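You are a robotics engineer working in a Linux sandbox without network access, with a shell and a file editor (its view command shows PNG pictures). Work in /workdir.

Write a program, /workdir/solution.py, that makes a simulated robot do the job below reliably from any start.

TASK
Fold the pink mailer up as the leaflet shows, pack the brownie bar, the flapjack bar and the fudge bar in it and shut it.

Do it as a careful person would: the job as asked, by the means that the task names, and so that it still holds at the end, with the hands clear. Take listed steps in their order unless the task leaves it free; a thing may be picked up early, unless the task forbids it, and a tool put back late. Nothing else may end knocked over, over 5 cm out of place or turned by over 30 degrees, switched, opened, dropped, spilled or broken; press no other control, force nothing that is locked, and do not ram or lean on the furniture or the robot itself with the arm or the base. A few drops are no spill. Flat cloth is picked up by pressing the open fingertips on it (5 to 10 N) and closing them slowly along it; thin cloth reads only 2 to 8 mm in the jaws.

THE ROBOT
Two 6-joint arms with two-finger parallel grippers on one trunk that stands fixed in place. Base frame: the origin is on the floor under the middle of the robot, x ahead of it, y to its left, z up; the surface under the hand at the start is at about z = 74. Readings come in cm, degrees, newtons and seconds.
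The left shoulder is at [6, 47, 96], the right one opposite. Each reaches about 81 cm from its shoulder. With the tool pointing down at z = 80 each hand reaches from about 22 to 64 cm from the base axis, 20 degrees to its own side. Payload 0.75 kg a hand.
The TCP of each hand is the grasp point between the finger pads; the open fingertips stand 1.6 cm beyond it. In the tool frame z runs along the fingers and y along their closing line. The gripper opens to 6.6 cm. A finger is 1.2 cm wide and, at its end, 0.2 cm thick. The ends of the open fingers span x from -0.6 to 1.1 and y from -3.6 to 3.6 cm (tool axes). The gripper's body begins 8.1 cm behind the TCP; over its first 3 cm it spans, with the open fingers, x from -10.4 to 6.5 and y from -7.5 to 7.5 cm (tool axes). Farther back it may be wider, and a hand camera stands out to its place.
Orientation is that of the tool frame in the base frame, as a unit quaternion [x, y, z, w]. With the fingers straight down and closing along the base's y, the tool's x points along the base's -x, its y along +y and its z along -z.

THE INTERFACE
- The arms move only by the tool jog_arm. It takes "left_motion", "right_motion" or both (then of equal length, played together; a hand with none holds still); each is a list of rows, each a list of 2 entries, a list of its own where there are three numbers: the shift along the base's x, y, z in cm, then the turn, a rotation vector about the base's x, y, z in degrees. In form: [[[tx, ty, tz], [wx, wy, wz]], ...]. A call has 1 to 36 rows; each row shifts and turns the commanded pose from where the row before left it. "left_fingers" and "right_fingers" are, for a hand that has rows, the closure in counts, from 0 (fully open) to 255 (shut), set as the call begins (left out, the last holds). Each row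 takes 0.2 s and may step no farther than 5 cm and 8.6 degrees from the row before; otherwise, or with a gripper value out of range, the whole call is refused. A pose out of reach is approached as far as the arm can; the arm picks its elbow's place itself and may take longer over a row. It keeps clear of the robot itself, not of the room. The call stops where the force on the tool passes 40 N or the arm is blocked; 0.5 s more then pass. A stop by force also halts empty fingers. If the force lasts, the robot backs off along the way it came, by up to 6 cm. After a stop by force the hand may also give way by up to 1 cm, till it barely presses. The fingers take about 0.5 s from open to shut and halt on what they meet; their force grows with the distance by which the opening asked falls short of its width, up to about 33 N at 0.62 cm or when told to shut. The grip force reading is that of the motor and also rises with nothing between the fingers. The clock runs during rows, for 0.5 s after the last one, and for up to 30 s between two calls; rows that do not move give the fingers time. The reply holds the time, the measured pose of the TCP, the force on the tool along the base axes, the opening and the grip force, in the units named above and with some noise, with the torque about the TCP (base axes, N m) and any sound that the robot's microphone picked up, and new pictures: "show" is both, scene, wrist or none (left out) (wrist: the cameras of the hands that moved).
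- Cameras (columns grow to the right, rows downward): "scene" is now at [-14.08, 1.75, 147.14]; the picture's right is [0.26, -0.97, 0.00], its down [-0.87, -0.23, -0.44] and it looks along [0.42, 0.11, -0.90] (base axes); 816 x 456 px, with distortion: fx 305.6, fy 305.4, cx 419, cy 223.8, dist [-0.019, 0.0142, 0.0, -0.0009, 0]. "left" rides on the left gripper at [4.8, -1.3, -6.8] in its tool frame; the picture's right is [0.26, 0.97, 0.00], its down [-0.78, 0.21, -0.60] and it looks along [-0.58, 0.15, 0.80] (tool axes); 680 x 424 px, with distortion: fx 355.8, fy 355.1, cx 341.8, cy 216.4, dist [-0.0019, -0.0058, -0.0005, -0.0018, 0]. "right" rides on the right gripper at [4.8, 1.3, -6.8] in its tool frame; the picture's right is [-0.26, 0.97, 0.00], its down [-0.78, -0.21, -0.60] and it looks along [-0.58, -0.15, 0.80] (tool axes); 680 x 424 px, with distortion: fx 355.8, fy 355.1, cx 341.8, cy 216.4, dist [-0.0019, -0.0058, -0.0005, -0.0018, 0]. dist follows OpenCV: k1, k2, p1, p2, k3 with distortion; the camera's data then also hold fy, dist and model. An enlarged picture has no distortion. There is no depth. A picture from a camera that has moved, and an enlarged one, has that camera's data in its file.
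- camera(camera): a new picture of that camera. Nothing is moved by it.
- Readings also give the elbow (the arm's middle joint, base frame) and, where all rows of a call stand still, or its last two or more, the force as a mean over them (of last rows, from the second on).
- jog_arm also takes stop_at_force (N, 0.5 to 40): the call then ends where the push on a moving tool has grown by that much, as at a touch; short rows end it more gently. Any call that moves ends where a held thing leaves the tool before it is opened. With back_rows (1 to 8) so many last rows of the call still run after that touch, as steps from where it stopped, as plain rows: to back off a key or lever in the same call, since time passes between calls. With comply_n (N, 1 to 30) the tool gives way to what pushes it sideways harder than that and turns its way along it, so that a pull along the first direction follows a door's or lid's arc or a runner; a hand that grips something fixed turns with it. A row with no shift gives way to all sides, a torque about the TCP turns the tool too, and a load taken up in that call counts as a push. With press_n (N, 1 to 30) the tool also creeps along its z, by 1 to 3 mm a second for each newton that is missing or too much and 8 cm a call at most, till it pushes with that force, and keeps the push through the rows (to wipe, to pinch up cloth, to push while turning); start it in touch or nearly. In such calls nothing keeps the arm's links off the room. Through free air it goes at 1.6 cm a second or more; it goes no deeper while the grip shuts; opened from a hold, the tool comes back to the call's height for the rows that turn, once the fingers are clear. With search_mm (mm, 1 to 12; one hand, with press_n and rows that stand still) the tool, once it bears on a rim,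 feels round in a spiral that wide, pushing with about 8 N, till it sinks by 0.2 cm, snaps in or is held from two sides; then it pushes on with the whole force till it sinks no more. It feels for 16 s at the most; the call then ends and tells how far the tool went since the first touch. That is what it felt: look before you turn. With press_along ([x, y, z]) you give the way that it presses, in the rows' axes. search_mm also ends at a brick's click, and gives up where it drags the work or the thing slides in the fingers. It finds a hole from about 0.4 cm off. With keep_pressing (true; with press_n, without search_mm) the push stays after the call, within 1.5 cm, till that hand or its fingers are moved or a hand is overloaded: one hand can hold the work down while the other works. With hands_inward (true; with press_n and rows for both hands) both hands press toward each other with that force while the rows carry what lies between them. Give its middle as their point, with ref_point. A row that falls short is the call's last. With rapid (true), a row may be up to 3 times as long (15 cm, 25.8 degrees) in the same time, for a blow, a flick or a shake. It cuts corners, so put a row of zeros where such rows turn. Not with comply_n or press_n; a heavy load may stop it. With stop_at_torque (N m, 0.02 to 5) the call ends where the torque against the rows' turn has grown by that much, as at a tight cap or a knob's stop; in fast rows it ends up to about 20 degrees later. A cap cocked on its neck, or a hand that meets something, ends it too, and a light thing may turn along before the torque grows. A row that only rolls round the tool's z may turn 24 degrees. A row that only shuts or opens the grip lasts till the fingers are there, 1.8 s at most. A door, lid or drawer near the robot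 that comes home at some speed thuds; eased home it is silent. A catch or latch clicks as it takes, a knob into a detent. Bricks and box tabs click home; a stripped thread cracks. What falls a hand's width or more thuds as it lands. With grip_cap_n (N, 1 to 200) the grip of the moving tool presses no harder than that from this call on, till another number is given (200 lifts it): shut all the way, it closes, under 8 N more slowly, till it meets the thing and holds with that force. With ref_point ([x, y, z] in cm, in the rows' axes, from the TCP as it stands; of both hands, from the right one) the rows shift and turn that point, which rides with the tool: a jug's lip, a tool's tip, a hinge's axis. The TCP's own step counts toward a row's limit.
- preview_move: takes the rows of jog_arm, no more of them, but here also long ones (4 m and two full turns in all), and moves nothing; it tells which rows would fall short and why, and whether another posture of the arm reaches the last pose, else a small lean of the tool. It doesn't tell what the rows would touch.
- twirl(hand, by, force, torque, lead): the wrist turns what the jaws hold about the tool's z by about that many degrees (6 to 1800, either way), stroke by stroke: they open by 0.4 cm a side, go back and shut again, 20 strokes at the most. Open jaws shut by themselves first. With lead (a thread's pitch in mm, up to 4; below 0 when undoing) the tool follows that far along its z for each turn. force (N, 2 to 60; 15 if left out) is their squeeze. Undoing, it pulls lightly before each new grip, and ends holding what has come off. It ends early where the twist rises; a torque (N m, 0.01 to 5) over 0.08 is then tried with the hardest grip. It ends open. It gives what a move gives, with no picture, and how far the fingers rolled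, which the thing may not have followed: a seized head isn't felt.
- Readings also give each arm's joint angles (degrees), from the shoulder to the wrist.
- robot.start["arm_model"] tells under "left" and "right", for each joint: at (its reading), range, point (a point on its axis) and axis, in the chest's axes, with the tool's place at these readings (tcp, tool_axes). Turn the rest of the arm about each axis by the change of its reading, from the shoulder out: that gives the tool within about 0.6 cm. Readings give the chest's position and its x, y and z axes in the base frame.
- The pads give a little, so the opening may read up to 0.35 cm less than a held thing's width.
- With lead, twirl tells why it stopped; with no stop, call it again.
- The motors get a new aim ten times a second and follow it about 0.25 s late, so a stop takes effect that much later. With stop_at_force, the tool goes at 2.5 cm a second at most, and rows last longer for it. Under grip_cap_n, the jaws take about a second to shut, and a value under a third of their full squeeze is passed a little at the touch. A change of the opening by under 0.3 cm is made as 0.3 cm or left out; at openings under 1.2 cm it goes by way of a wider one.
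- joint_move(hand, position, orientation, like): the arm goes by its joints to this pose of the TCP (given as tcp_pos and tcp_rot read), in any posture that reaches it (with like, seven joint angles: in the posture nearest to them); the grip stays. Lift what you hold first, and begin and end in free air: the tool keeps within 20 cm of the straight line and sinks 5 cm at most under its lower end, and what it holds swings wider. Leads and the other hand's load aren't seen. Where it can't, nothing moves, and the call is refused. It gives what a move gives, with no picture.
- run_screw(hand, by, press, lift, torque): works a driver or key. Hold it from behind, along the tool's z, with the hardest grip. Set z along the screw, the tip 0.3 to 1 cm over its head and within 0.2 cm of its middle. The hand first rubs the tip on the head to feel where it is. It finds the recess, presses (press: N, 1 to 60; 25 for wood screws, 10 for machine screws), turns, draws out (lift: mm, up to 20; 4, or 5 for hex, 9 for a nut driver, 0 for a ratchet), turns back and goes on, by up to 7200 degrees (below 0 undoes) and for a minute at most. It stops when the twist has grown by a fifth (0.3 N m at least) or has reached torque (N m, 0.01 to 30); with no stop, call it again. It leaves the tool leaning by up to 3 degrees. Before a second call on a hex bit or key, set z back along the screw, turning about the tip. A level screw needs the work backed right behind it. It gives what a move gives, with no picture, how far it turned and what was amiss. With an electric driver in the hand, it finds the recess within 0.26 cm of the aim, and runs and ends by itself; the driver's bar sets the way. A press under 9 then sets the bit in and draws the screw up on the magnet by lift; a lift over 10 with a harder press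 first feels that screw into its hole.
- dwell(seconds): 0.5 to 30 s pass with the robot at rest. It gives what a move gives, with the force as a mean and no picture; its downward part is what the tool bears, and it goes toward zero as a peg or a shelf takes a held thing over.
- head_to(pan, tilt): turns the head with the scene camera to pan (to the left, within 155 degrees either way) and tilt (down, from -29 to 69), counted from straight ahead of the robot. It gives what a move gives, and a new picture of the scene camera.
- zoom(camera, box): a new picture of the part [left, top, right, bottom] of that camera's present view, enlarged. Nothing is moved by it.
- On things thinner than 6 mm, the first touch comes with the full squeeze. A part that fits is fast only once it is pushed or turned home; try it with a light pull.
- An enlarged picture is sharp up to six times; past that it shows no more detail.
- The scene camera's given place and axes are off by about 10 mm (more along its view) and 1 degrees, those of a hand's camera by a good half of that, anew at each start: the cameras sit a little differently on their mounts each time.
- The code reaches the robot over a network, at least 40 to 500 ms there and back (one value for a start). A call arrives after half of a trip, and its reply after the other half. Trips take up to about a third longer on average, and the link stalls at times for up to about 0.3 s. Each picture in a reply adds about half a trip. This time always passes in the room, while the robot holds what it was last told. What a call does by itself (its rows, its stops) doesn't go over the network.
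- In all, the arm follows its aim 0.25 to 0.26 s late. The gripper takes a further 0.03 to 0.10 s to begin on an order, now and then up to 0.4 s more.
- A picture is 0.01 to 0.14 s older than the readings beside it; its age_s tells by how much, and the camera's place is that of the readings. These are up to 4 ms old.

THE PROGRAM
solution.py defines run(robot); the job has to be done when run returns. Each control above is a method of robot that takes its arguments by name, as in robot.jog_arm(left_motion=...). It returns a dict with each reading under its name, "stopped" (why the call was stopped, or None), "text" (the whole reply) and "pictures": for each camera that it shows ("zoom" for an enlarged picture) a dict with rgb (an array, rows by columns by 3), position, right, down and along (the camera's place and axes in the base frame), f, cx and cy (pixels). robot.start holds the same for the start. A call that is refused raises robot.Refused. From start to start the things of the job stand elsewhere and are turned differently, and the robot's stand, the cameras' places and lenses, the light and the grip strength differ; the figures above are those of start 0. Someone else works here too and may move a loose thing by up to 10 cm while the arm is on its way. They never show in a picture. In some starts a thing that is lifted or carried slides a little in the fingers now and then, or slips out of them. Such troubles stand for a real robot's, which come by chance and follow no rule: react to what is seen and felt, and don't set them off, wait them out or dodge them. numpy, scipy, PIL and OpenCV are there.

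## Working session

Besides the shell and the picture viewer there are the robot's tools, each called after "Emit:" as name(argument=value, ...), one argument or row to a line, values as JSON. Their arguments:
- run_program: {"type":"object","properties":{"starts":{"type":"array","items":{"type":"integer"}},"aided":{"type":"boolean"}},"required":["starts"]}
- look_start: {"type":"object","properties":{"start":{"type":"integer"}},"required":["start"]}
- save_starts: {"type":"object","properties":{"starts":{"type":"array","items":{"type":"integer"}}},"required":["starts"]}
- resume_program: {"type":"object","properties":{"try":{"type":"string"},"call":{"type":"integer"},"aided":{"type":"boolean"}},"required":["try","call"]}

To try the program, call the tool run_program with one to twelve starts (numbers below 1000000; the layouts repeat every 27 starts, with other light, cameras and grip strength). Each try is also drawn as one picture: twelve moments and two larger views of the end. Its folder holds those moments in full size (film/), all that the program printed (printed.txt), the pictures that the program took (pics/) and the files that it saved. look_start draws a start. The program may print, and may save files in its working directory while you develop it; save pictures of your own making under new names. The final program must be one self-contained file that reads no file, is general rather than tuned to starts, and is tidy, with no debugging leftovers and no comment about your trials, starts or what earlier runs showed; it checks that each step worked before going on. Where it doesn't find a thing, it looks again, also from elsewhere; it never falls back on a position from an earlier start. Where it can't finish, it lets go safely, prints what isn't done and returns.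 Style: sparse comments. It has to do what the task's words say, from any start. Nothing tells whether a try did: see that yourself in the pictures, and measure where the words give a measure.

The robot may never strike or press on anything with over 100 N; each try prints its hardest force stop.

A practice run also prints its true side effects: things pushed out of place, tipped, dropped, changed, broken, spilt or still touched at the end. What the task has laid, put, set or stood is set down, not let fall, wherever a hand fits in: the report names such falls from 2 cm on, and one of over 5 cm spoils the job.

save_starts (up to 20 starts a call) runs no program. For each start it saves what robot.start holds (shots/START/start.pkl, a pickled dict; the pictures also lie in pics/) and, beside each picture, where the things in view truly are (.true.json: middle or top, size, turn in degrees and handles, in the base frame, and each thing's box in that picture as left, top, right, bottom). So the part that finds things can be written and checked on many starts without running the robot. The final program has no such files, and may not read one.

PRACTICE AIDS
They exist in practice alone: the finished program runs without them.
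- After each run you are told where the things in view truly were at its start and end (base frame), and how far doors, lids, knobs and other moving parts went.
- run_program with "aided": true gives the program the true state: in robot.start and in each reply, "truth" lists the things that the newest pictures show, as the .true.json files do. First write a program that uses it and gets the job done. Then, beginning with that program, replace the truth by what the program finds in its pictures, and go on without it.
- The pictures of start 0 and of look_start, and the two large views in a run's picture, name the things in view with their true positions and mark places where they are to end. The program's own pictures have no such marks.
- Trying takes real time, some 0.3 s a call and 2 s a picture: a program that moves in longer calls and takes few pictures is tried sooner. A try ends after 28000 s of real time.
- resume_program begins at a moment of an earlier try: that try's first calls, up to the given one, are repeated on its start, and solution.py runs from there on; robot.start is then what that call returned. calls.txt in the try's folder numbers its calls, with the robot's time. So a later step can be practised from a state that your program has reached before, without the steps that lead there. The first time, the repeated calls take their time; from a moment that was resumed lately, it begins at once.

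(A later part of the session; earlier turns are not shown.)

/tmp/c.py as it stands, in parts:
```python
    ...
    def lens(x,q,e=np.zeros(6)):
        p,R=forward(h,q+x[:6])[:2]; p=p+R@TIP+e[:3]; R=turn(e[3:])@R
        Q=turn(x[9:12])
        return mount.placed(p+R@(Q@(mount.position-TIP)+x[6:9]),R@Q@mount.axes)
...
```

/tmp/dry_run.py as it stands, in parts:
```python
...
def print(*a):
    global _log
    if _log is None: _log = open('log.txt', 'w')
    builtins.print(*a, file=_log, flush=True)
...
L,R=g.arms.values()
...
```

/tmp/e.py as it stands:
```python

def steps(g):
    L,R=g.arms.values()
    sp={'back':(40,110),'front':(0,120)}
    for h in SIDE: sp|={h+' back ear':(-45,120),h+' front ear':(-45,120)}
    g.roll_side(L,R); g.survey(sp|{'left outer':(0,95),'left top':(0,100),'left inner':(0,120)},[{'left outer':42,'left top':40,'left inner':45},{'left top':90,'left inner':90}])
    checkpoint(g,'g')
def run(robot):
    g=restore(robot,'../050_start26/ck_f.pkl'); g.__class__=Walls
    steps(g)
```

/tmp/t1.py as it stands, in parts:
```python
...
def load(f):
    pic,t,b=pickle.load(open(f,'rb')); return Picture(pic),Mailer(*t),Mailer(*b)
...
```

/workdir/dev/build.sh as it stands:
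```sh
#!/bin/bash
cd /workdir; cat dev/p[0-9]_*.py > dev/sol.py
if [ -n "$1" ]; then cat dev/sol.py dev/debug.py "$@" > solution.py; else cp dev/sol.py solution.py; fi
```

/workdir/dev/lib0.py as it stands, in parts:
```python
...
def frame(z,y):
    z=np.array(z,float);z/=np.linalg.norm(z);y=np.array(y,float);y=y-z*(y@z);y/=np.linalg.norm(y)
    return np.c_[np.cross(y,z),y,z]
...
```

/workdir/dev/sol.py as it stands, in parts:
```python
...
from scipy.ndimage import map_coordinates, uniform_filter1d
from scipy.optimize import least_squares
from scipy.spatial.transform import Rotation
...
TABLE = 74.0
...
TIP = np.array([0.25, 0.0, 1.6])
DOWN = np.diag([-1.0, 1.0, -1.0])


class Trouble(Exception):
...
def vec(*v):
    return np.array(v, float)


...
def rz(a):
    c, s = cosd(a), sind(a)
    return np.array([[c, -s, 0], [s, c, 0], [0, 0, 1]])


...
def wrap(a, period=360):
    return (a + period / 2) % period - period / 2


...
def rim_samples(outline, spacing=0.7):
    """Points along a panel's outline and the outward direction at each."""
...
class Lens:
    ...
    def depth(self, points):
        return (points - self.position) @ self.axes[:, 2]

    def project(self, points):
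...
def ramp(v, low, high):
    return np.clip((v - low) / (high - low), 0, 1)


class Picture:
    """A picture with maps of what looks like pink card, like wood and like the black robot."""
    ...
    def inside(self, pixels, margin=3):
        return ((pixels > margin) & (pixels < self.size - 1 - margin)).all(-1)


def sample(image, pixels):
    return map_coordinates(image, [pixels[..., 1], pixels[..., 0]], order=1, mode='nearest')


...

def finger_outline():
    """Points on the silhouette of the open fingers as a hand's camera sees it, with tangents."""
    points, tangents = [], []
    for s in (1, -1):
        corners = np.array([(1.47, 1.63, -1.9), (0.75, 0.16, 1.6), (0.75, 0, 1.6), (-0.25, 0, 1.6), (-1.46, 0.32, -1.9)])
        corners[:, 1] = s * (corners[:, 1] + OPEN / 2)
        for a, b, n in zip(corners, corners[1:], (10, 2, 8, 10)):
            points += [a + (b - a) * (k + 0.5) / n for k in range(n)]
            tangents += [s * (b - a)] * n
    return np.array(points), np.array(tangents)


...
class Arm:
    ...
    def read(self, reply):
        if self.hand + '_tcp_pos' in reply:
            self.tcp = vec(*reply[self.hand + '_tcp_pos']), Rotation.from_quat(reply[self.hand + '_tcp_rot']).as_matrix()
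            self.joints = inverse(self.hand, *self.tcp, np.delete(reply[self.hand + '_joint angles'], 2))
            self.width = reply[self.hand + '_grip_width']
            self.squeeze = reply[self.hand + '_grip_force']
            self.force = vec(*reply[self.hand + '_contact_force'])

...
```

View /tmp/m.png

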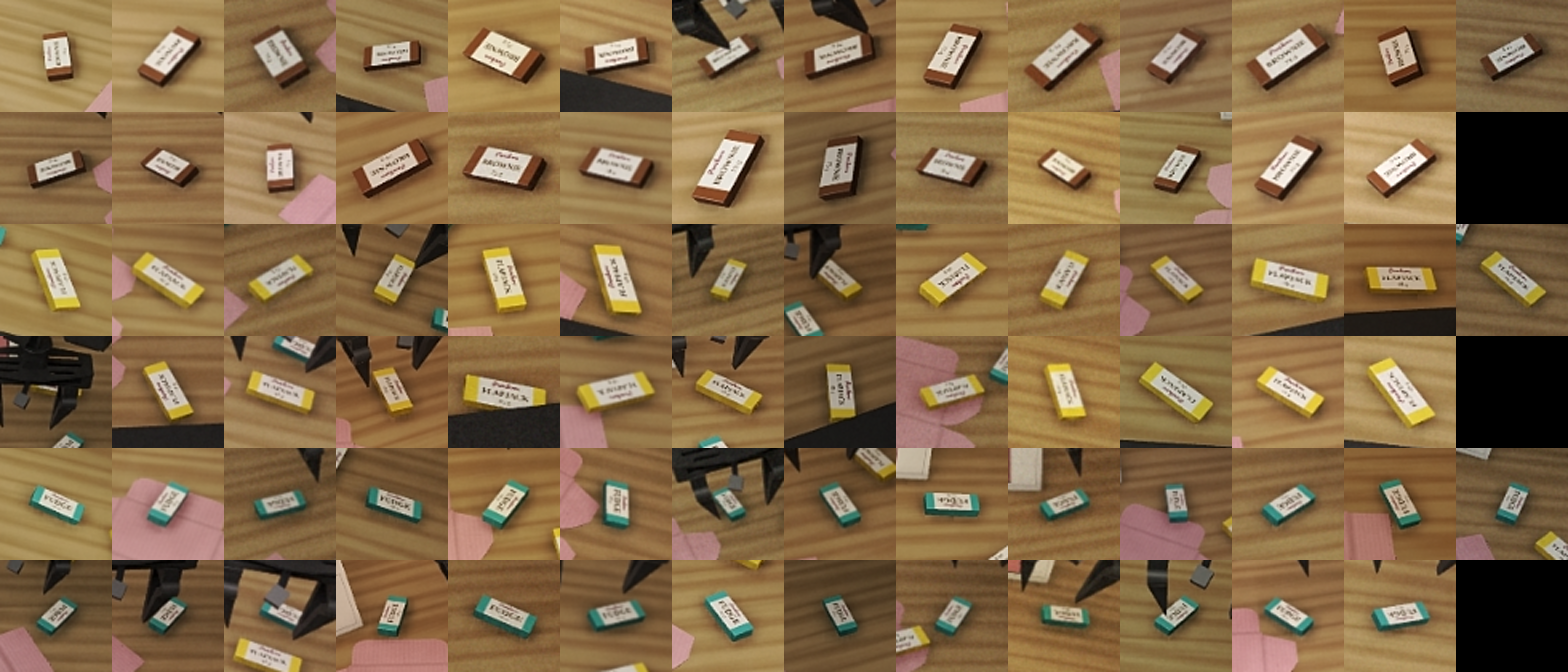

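```bash
cd /workdir; dev/build.sh /tmp/e.py; cat > /tmp/a.py <<'P'
import json,pickle
from sol import *
np.set_printoptions(precision=2,suppress=True,linewidth=200)
D={}
prof={}
for s in range(27):
    st=pickle.load(open(f'/workdir/shots/{s}/start.pkl','rb'))
    for cam in ('scene','left','right'):
        d=json.load(open(f'/workdir/shots/{s}/pics/000_{cam}.true.json')); d=d if isinstance(d,list) else d['things']
        P=Picture(st['pictures'][cam])
        for t in d:
            if 'bar' not in t['name']: continue
            L,W,H=t['size']; c=vec(*t['centre'])+vec(0,0,H/2); R=rz(t['yaw'])
            corners=c+np.array([(a*L/2,b*W/2,z) for a in(1,-1) for b in (1,-1) for z in (0,-H)])@R.T
            px=P.lens.project(corners); box=vec(*t['box'])
            if not P.inside(px).all(): continue
            off=(box[:2]+box[2:])/2-(px.min(0)+px.max(0))/2
            f=lambda pts:np.array([np.median(sample(m,P.lens.project(c+np.array(pts)@R.T)+off)) for m in (P.red,P.blue,P.bright)])
            D.setdefault(t['name'],[]).append(f([(a*L*0.44,b*W*0.3,0) for a in (1,-1) for b in (-1,0,1)]))
            D.setdefault('label',[]).append(f([(a*L*0.3,b*W*0.35,0) for a in (1,-1,.8,-.8) for b in (-1,1)]))
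            D.setdefault('wood',[]).append(f([(a*L*0.8,b*W*1.3,-H) for a in (1,-1,0) for b in (-1,1)]))
            if cam!='scene':
                u=np.linspace(-.6,.6,49)
                prof.setdefault(t['name'],[]).append(sample(P.blue if 'fu' not in t['name'] else P.red,P.lens.project(c+np.c_[u*L,u*0+0.38*W,u*0]@R.T)+off))
for k,v in D.items(): print(k,len(v),*np.percentile(v,[3,10,50,90,97],axis=0).T)
for k,v in prof.items(): print(k,len(v),np.median(v,0))
P
dev/py /tmp/a.py; ls runs/054_start26/pics | head -20
```

```text
307_zoom.json
307_zoom.png
310_left.json
310_left.png
316_left.json
316_left.png
316_right.json
316_right.png
321_zoom.json
321_zoom.png
323_zoom.json
323_zoom.png
325_zoom.json
325_zoom.png
327_zoom.json
327_zoom.png
329_zoom.json
329_zoom.png
331_zoom.json
331_zoom.pngTraceback (most recent call last):
  File "/tmp/a.py", line 15, in <module>
    px=P.lens.project(corners); box=vec(*t['box'])
                                         ~^^^^^^^
KeyError: 'box'
```

```bash
cd /workdir; sed -i "s/if 'bar' not in t\['name'\]: continue/if 'bar' not in t['name'] or 'box' not in t: continue/" /tmp/a.py; dev/py /tmp/a.py
```

```text
brownie bar 46 [0.23 0.4  0.48 0.56 0.59] [-0.56 -0.54 -0.45 -0.35 -0.27] [ 68.57  79.93 104.71 131.92 139.28]
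label 141 [-0.02 -0.    0.04  0.09  0.18] [-0.28 -0.17 -0.08 -0.05 -0.03] [ 84.15 158.56 204.31 230.74 246.94]
wood 141 [0.14 0.17 0.23 0.3  0.31] [-0.54 -0.49 -0.43 -0.33 -0.22] [102.95 113.19 146.03 172.55 183.01]
flapjack bar 41 [0.08 0.09 0.13 0.17 0.21] [-1.24 -1.19 -1.06 -0.88 -0.5 ] [ 98.29 169.26 198.   225.31 237.33]
fudge bar 54 [-1.   -0.94 -0.64 -0.45 -0.09] [-0.25 -0.19 -0.13 -0.07 -0.05] [ 77.61  99.76 132.58 154.53 160.59]
brownie bar 19 [-0.38 -0.37 -0.37 -0.39 -0.4  -0.44 -0.48 -0.48 -0.48 -0.43 -0.21 -0.11 -0.06 -0.05 -0.05 -0.05 -0.05 -0.05 -0.04 -0.04 -0.05 -0.05 -0.05 -0.05 -0.05 -0.04 -0.04 -0.05 -0.05 -0.05 -0.05 -0.05 -0.06
 -0.05 -0.06 -0.06 -0.06 -0.08 -0.19 -0.43 -0.48 -0.47 -0.49 -0.44 -0.4  -0.4  -0.4  -0.39 -0.39]
flapjack bar 14 [-0.43 -0.43 -0.43 -0.46 -0.59 -0.93 -1.05 -1.1  -1.1  -1.06 -0.67 -0.25 -0.1  -0.07 -0.08 -0.08 -0.08 -0.07 -0.07 -0.07 -0.07 -0.07 -0.07 -0.07 -0.07 -0.07 -0.06 -0.06 -0.07 -0.07 -0.07 -0.07 -0.07
 -0.07 -0.07 -0.07 -0.08 -0.21 -0.75 -1.08 -1.17 -1.18 -1.12 -1.   -0.89 -0.5  -0.46 -0.48 -0.47]
fudge bar 27 [ 0.24  0.25  0.23  0.17 -0.09 -0.46 -0.69 -0.78 -0.78 -0.72 -0.42 -0.09  0.02  0.04  0.04  0.04  0.04  0.07  0.11  0.13  0.11  0.08  0.08  0.08  0.1   0.13  0.11  0.09  0.07  0.07  0.06  0.05  0.05
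  0.04  0.04  0.04  0.03 -0.03 -0.24 -0.68 -0.81 -0.8  -0.77 -0.7  -0.58 -0.12  0.19  0.2   0.23]
```

```bash
cd /workdir; python3 - <<'P'
import cv2,numpy as np
ims=[cv2.resize(cv2.imread(f'shots/{s}/pics/000_scene.png'),None,fx=0.64,fy=0.64,interpolation=cv2.INTER_AREA) for s in (1,6,14,17,16,24,9,3,4)]
cv2.imwrite('/tmp/m.png',np.vstack([np.hstack(ims[i:i+3]) for i in (0,3,6)]))
P
ls runs/034_start26/pics | grep scene
```

```text
000_scene.json
000_scene.png
003_scene.json
003_scene.png
099_scene.json
099_scene.png
```

View /tmp/m.png

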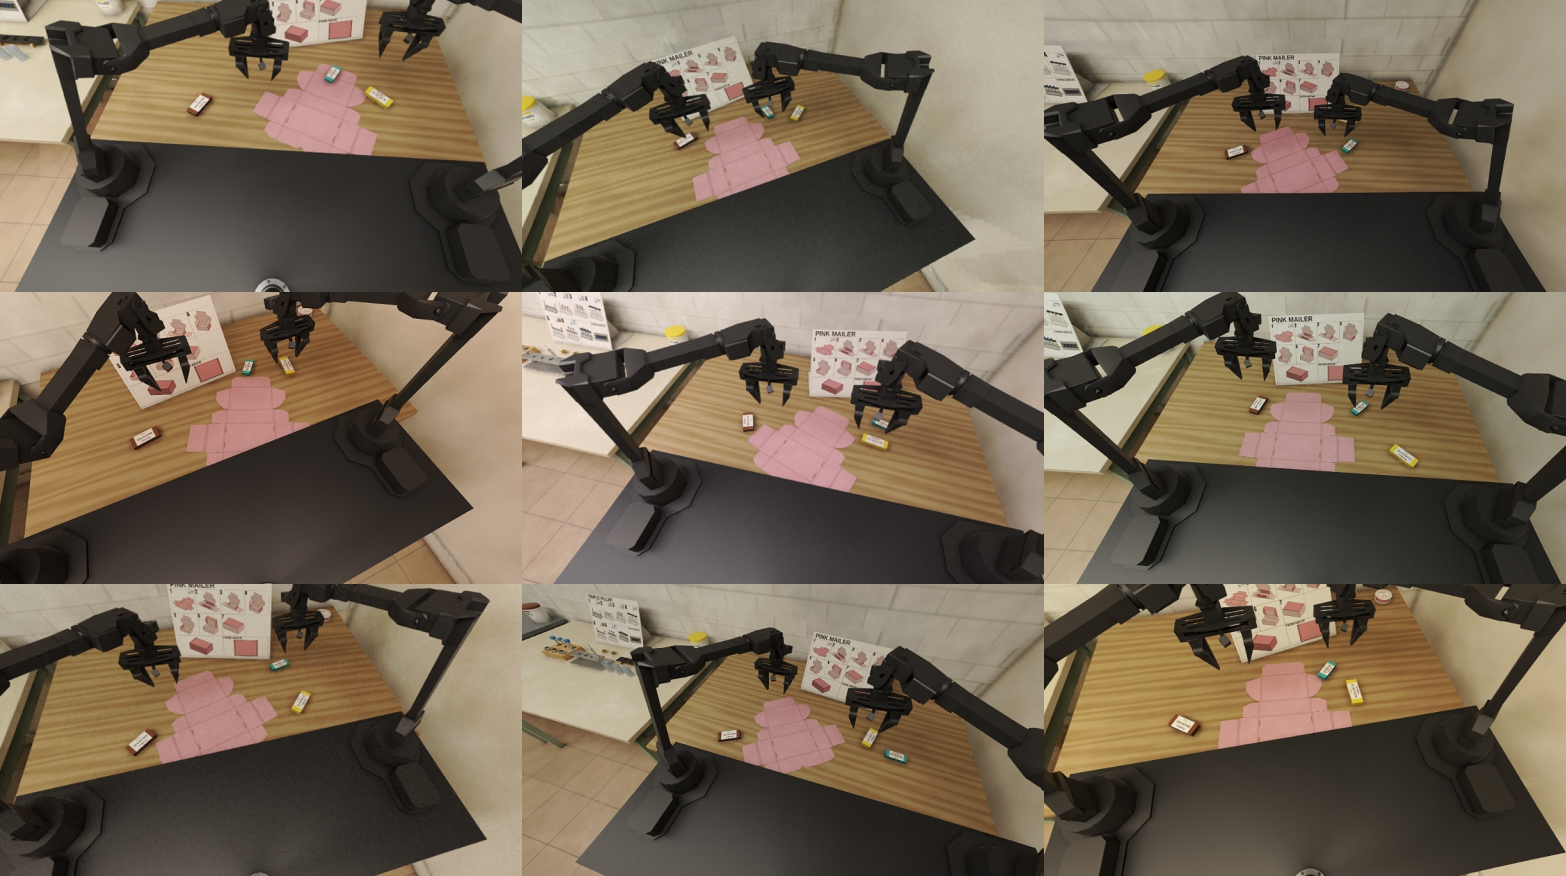

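```bash
cd /workdir; python3 - <<'P'
import re
p='dev/p1_geom.py'; s=open(p).read()
s=s.replace("from scipy.optimize import least_squares","from scipy.optimize import least_squares, minimize")
s=s.replace("DOWN = np.diag([-1.0, 1.0, -1.0])\n","""DOWN = np.diag([-1.0, 1.0, -1.0])
BARS = {'brownie': (10.0, 4.5, 1.8), 'fudge': (8.5, 3.5, 1.7), 'flapjack': (10.5, 4.0, 1.7)}
""")
open(p,'w').write(s)
p='dev/p2_vision.py'; s=open(p).read()
s=s.replace('''def finger_outline():''','''def bar_maps(picture, name):
    """Maps of what looks like a bar's white label and like the colour of its ends."""
    red, blue = picture.red, picture.blue
    label = ramp(-red, -0.17, -0.11) * ramp(red, -0.3, -0.15) * ramp(blue, -0.28, -0.18) * ramp(picture.bright, 70, 100)
    ends = {'brownie': ramp(red, 0.3, 0.38) * ramp(-blue, 0.18, 0.28), 'fudge': ramp(-red, 0.15, 0.35), 'flapjack': ramp(-blue, 0.62, 0.8)}
    return label, ends[name]


def fit_label(picture, name, frame, x, spread):
    """Fits x so that a bar's label matches; frame(x) gives the axes and the middle of the bar's top."""
    half, label = vec(0.35 * BARS[name][0], 0.5 * BARS[name][1]), bar_maps(picture, name)[0]
    points, outward = rim_samples(half * np.array([(-1, -1), (-1, 1), (1, 1), (1, -1)]), 0.25)
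    scale = picture.lens.focal[0] / picture.lens.depth(frame(x)[1])

    def contrast(x):
        R, t = frame(x)
        inner, outer = (picture.lens.project((points + k * blur * outward) @ R.T + t) for k in (-1, 1))
        return ((sample(blurred, inner) - sample(blurred, outer)) * picture.inside(outer)).mean()

    for blur in (0.6, 0.25, 0.1):
        blur = max(blur, 1 / scale)
        blurred = cv2.GaussianBlur(label, (0, 0), blur * scale)
        x = minimize(lambda x: 0.01 * np.sum((x / spread) ** 2) - contrast(x), x, method='Nelder-Mead',
                     options={'initial_simplex': x + blur * np.r_[[0 * spread], np.diag(spread)], 'xatol': 0.01}).x
    return x, contrast(x)


def find_bar(picture, name):
    """Searches the table for a bar. Returns its x, y and yaw, or None."""
    length, width, height = BARS[name]
    cell, corner, shape = 0.35, vec(10, -66), (190, 378)
    grid = np.dstack([*(np.indices(shape) * cell + corner[:, None, None]), np.full(shape, TABLE + height)]).reshape(-1, 3)
    pixels = picture.lens.project(grid)
    seen = picture.inside(pixels) & (picture.lens.depth(grid) > 2)
    label, ends = (np.float32(sample(image, pixels) * seen).reshape(shape) for image in bar_maps(picture, name))
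    offsets = np.moveaxis(np.indices((41, 41)) - 20, 0, -1) * cell
    best = 0.0, None
    for yaw in range(0, 180, 6):
        u, v = np.moveaxis(np.abs(offsets @ rz(yaw)[:2, :2]), -1, 0)
        middle, top = (u < 0.35 * length) & (v < width / 2), (u < length / 2) & (v < width / 2)
        around = (u < length / 2) & (v < width / 2 + 1.2) & ~middle
        white, stray, colour = (cv2.filter2D(image, -1, zone / np.float32(zone.sum()))
                                for image, zone in ((label, middle), (label, around), (ends, top & ~middle)))
        score = (white - stray).clip(0) * colour
        if score.max() > best[0]:
            best = score.max(), vec(*(corner + cell * vec(*np.unravel_index(score.argmax(), shape))), yaw)
    find_bar.score = best[0]
    if best[0] < 0.16:
        return None
    bar = best[1]
    return bar + fit_label(picture, name, lambda x: (rz(bar[2] + x[2]), vec(*(bar + x)[:2], TABLE + height)), np.zeros(3), vec(1, 1, 12))[0]


def finger_outline():''')
open(p,'w').write(s)
P
dev/build.sh /tmp/e.py; cat > /tmp/a.py <<'P'
import json,pickle,time
from sol import *
np.set_printoptions(precision=2,suppress=True,linewidth=200)
good=[];t0=time.time();n=0
for s in range(27):
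    st=pickle.load(open(f'/workdir/shots/{s}/start.pkl','rb'))
    T={}
    for cam in ('scene','left','right'):
        d=json.load(open(f'/workdir/shots/{s}/pics/000_{cam}.true.json')); d=d if isinstance(d,list) else d['things']
        T.update({t['name']:t for t in d})
    out=[]
    for cam in ('scene','left','right'):
        P=Picture(st['pictures'][cam])
        for name in BARS:
            b=find_bar(P,name); t=T[name+' bar']; n+=1
            if b is None:
                if cam=='scene' or find_bar.score>0.08: out.append(f'{cam[0]}:{name[:2]} none {find_bar.score:.2f}')
                continue
            e=np.r_[b[:2]-t['centre'][:2],wrap(b[2]-t['yaw'],180)]
            if np.hypot(*e[:2])>3.2 or abs(e[2])>6 or find_bar.score<0.3: out.append(f'{cam[0]}:{name[:2]} {e} {find_bar.score:.2f}')
            else: good.append(np.r_[cam=='scene',e,find_bar.score])
    if out: print(s,*out,sep=' | ')
good=np.array(good)
for k in (0,1): print(k,(good[:,0]==k).sum(),good[good[:,0]==k].mean(0),good[good[:,0]==k].std(0))
print((time.time()-t0)/n)
P
dev/py /tmp/a.py
```

```text
1 | s:fu [ 2.62 -2.12  0.14] 0.56 | s:fl [ 2.2  -2.44 -1.99] 0.68 | r:fu none 0.12
4 | l:br [ 5.41  2.22 -1.76] 0.55 | l:fu none 0.10 | r:br [ 15.88 -56.1   39.72] 0.26
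5 | s:fu [-3.31  2.05  0.68] 0.66
7 | l:br [ 0.95  3.56 -0.24] 0.29 | r:br none 0.15
9 | l:br none 0.10
11 | l:br [-0.97 -4.9  -3.97] 0.49
12 | r:fl [ 3.96 -1.83  4.53] 0.80
14 | s:fl none 0.03
16 | s:br [-3.96 -0.92  0.18] 0.53 | s:fu [-4.45  3.22  1.68] 0.23 | s:fl [-3.59  2.57  0.8 ] 0.59
17 | r:br [ 10.94 -61.96 -18.94] 0.16
18 | r:br [ 42.2  -61.18  14.7 ] 0.20
20 | l:br [-0.59  0.65 -1.41] 0.28 | r:br none 0.10
21 | l:br [-0.35 -2.09  1.01] 0.24
23 | l:br [-1.39 -0.58  9.26] 0.29 | r:br [ 23.62 -63.08  42.1 ] 0.24
24 | l:br [-1.76 -2.71 -1.74] 0.58
26 | l:br [-4.63 -4.79  3.5 ] 0.30 | r:fl [-0.15  2.45 -1.67] 0.16
0 59 [0.   0.18 0.   0.33 0.72] [0.   1.24 1.34 2.16 0.12]
1 74 [ 1.    0.03  0.04 -0.14  0.65] [0.   1.3  1.13 0.98 0.1 ]
0.30647853666862834
```

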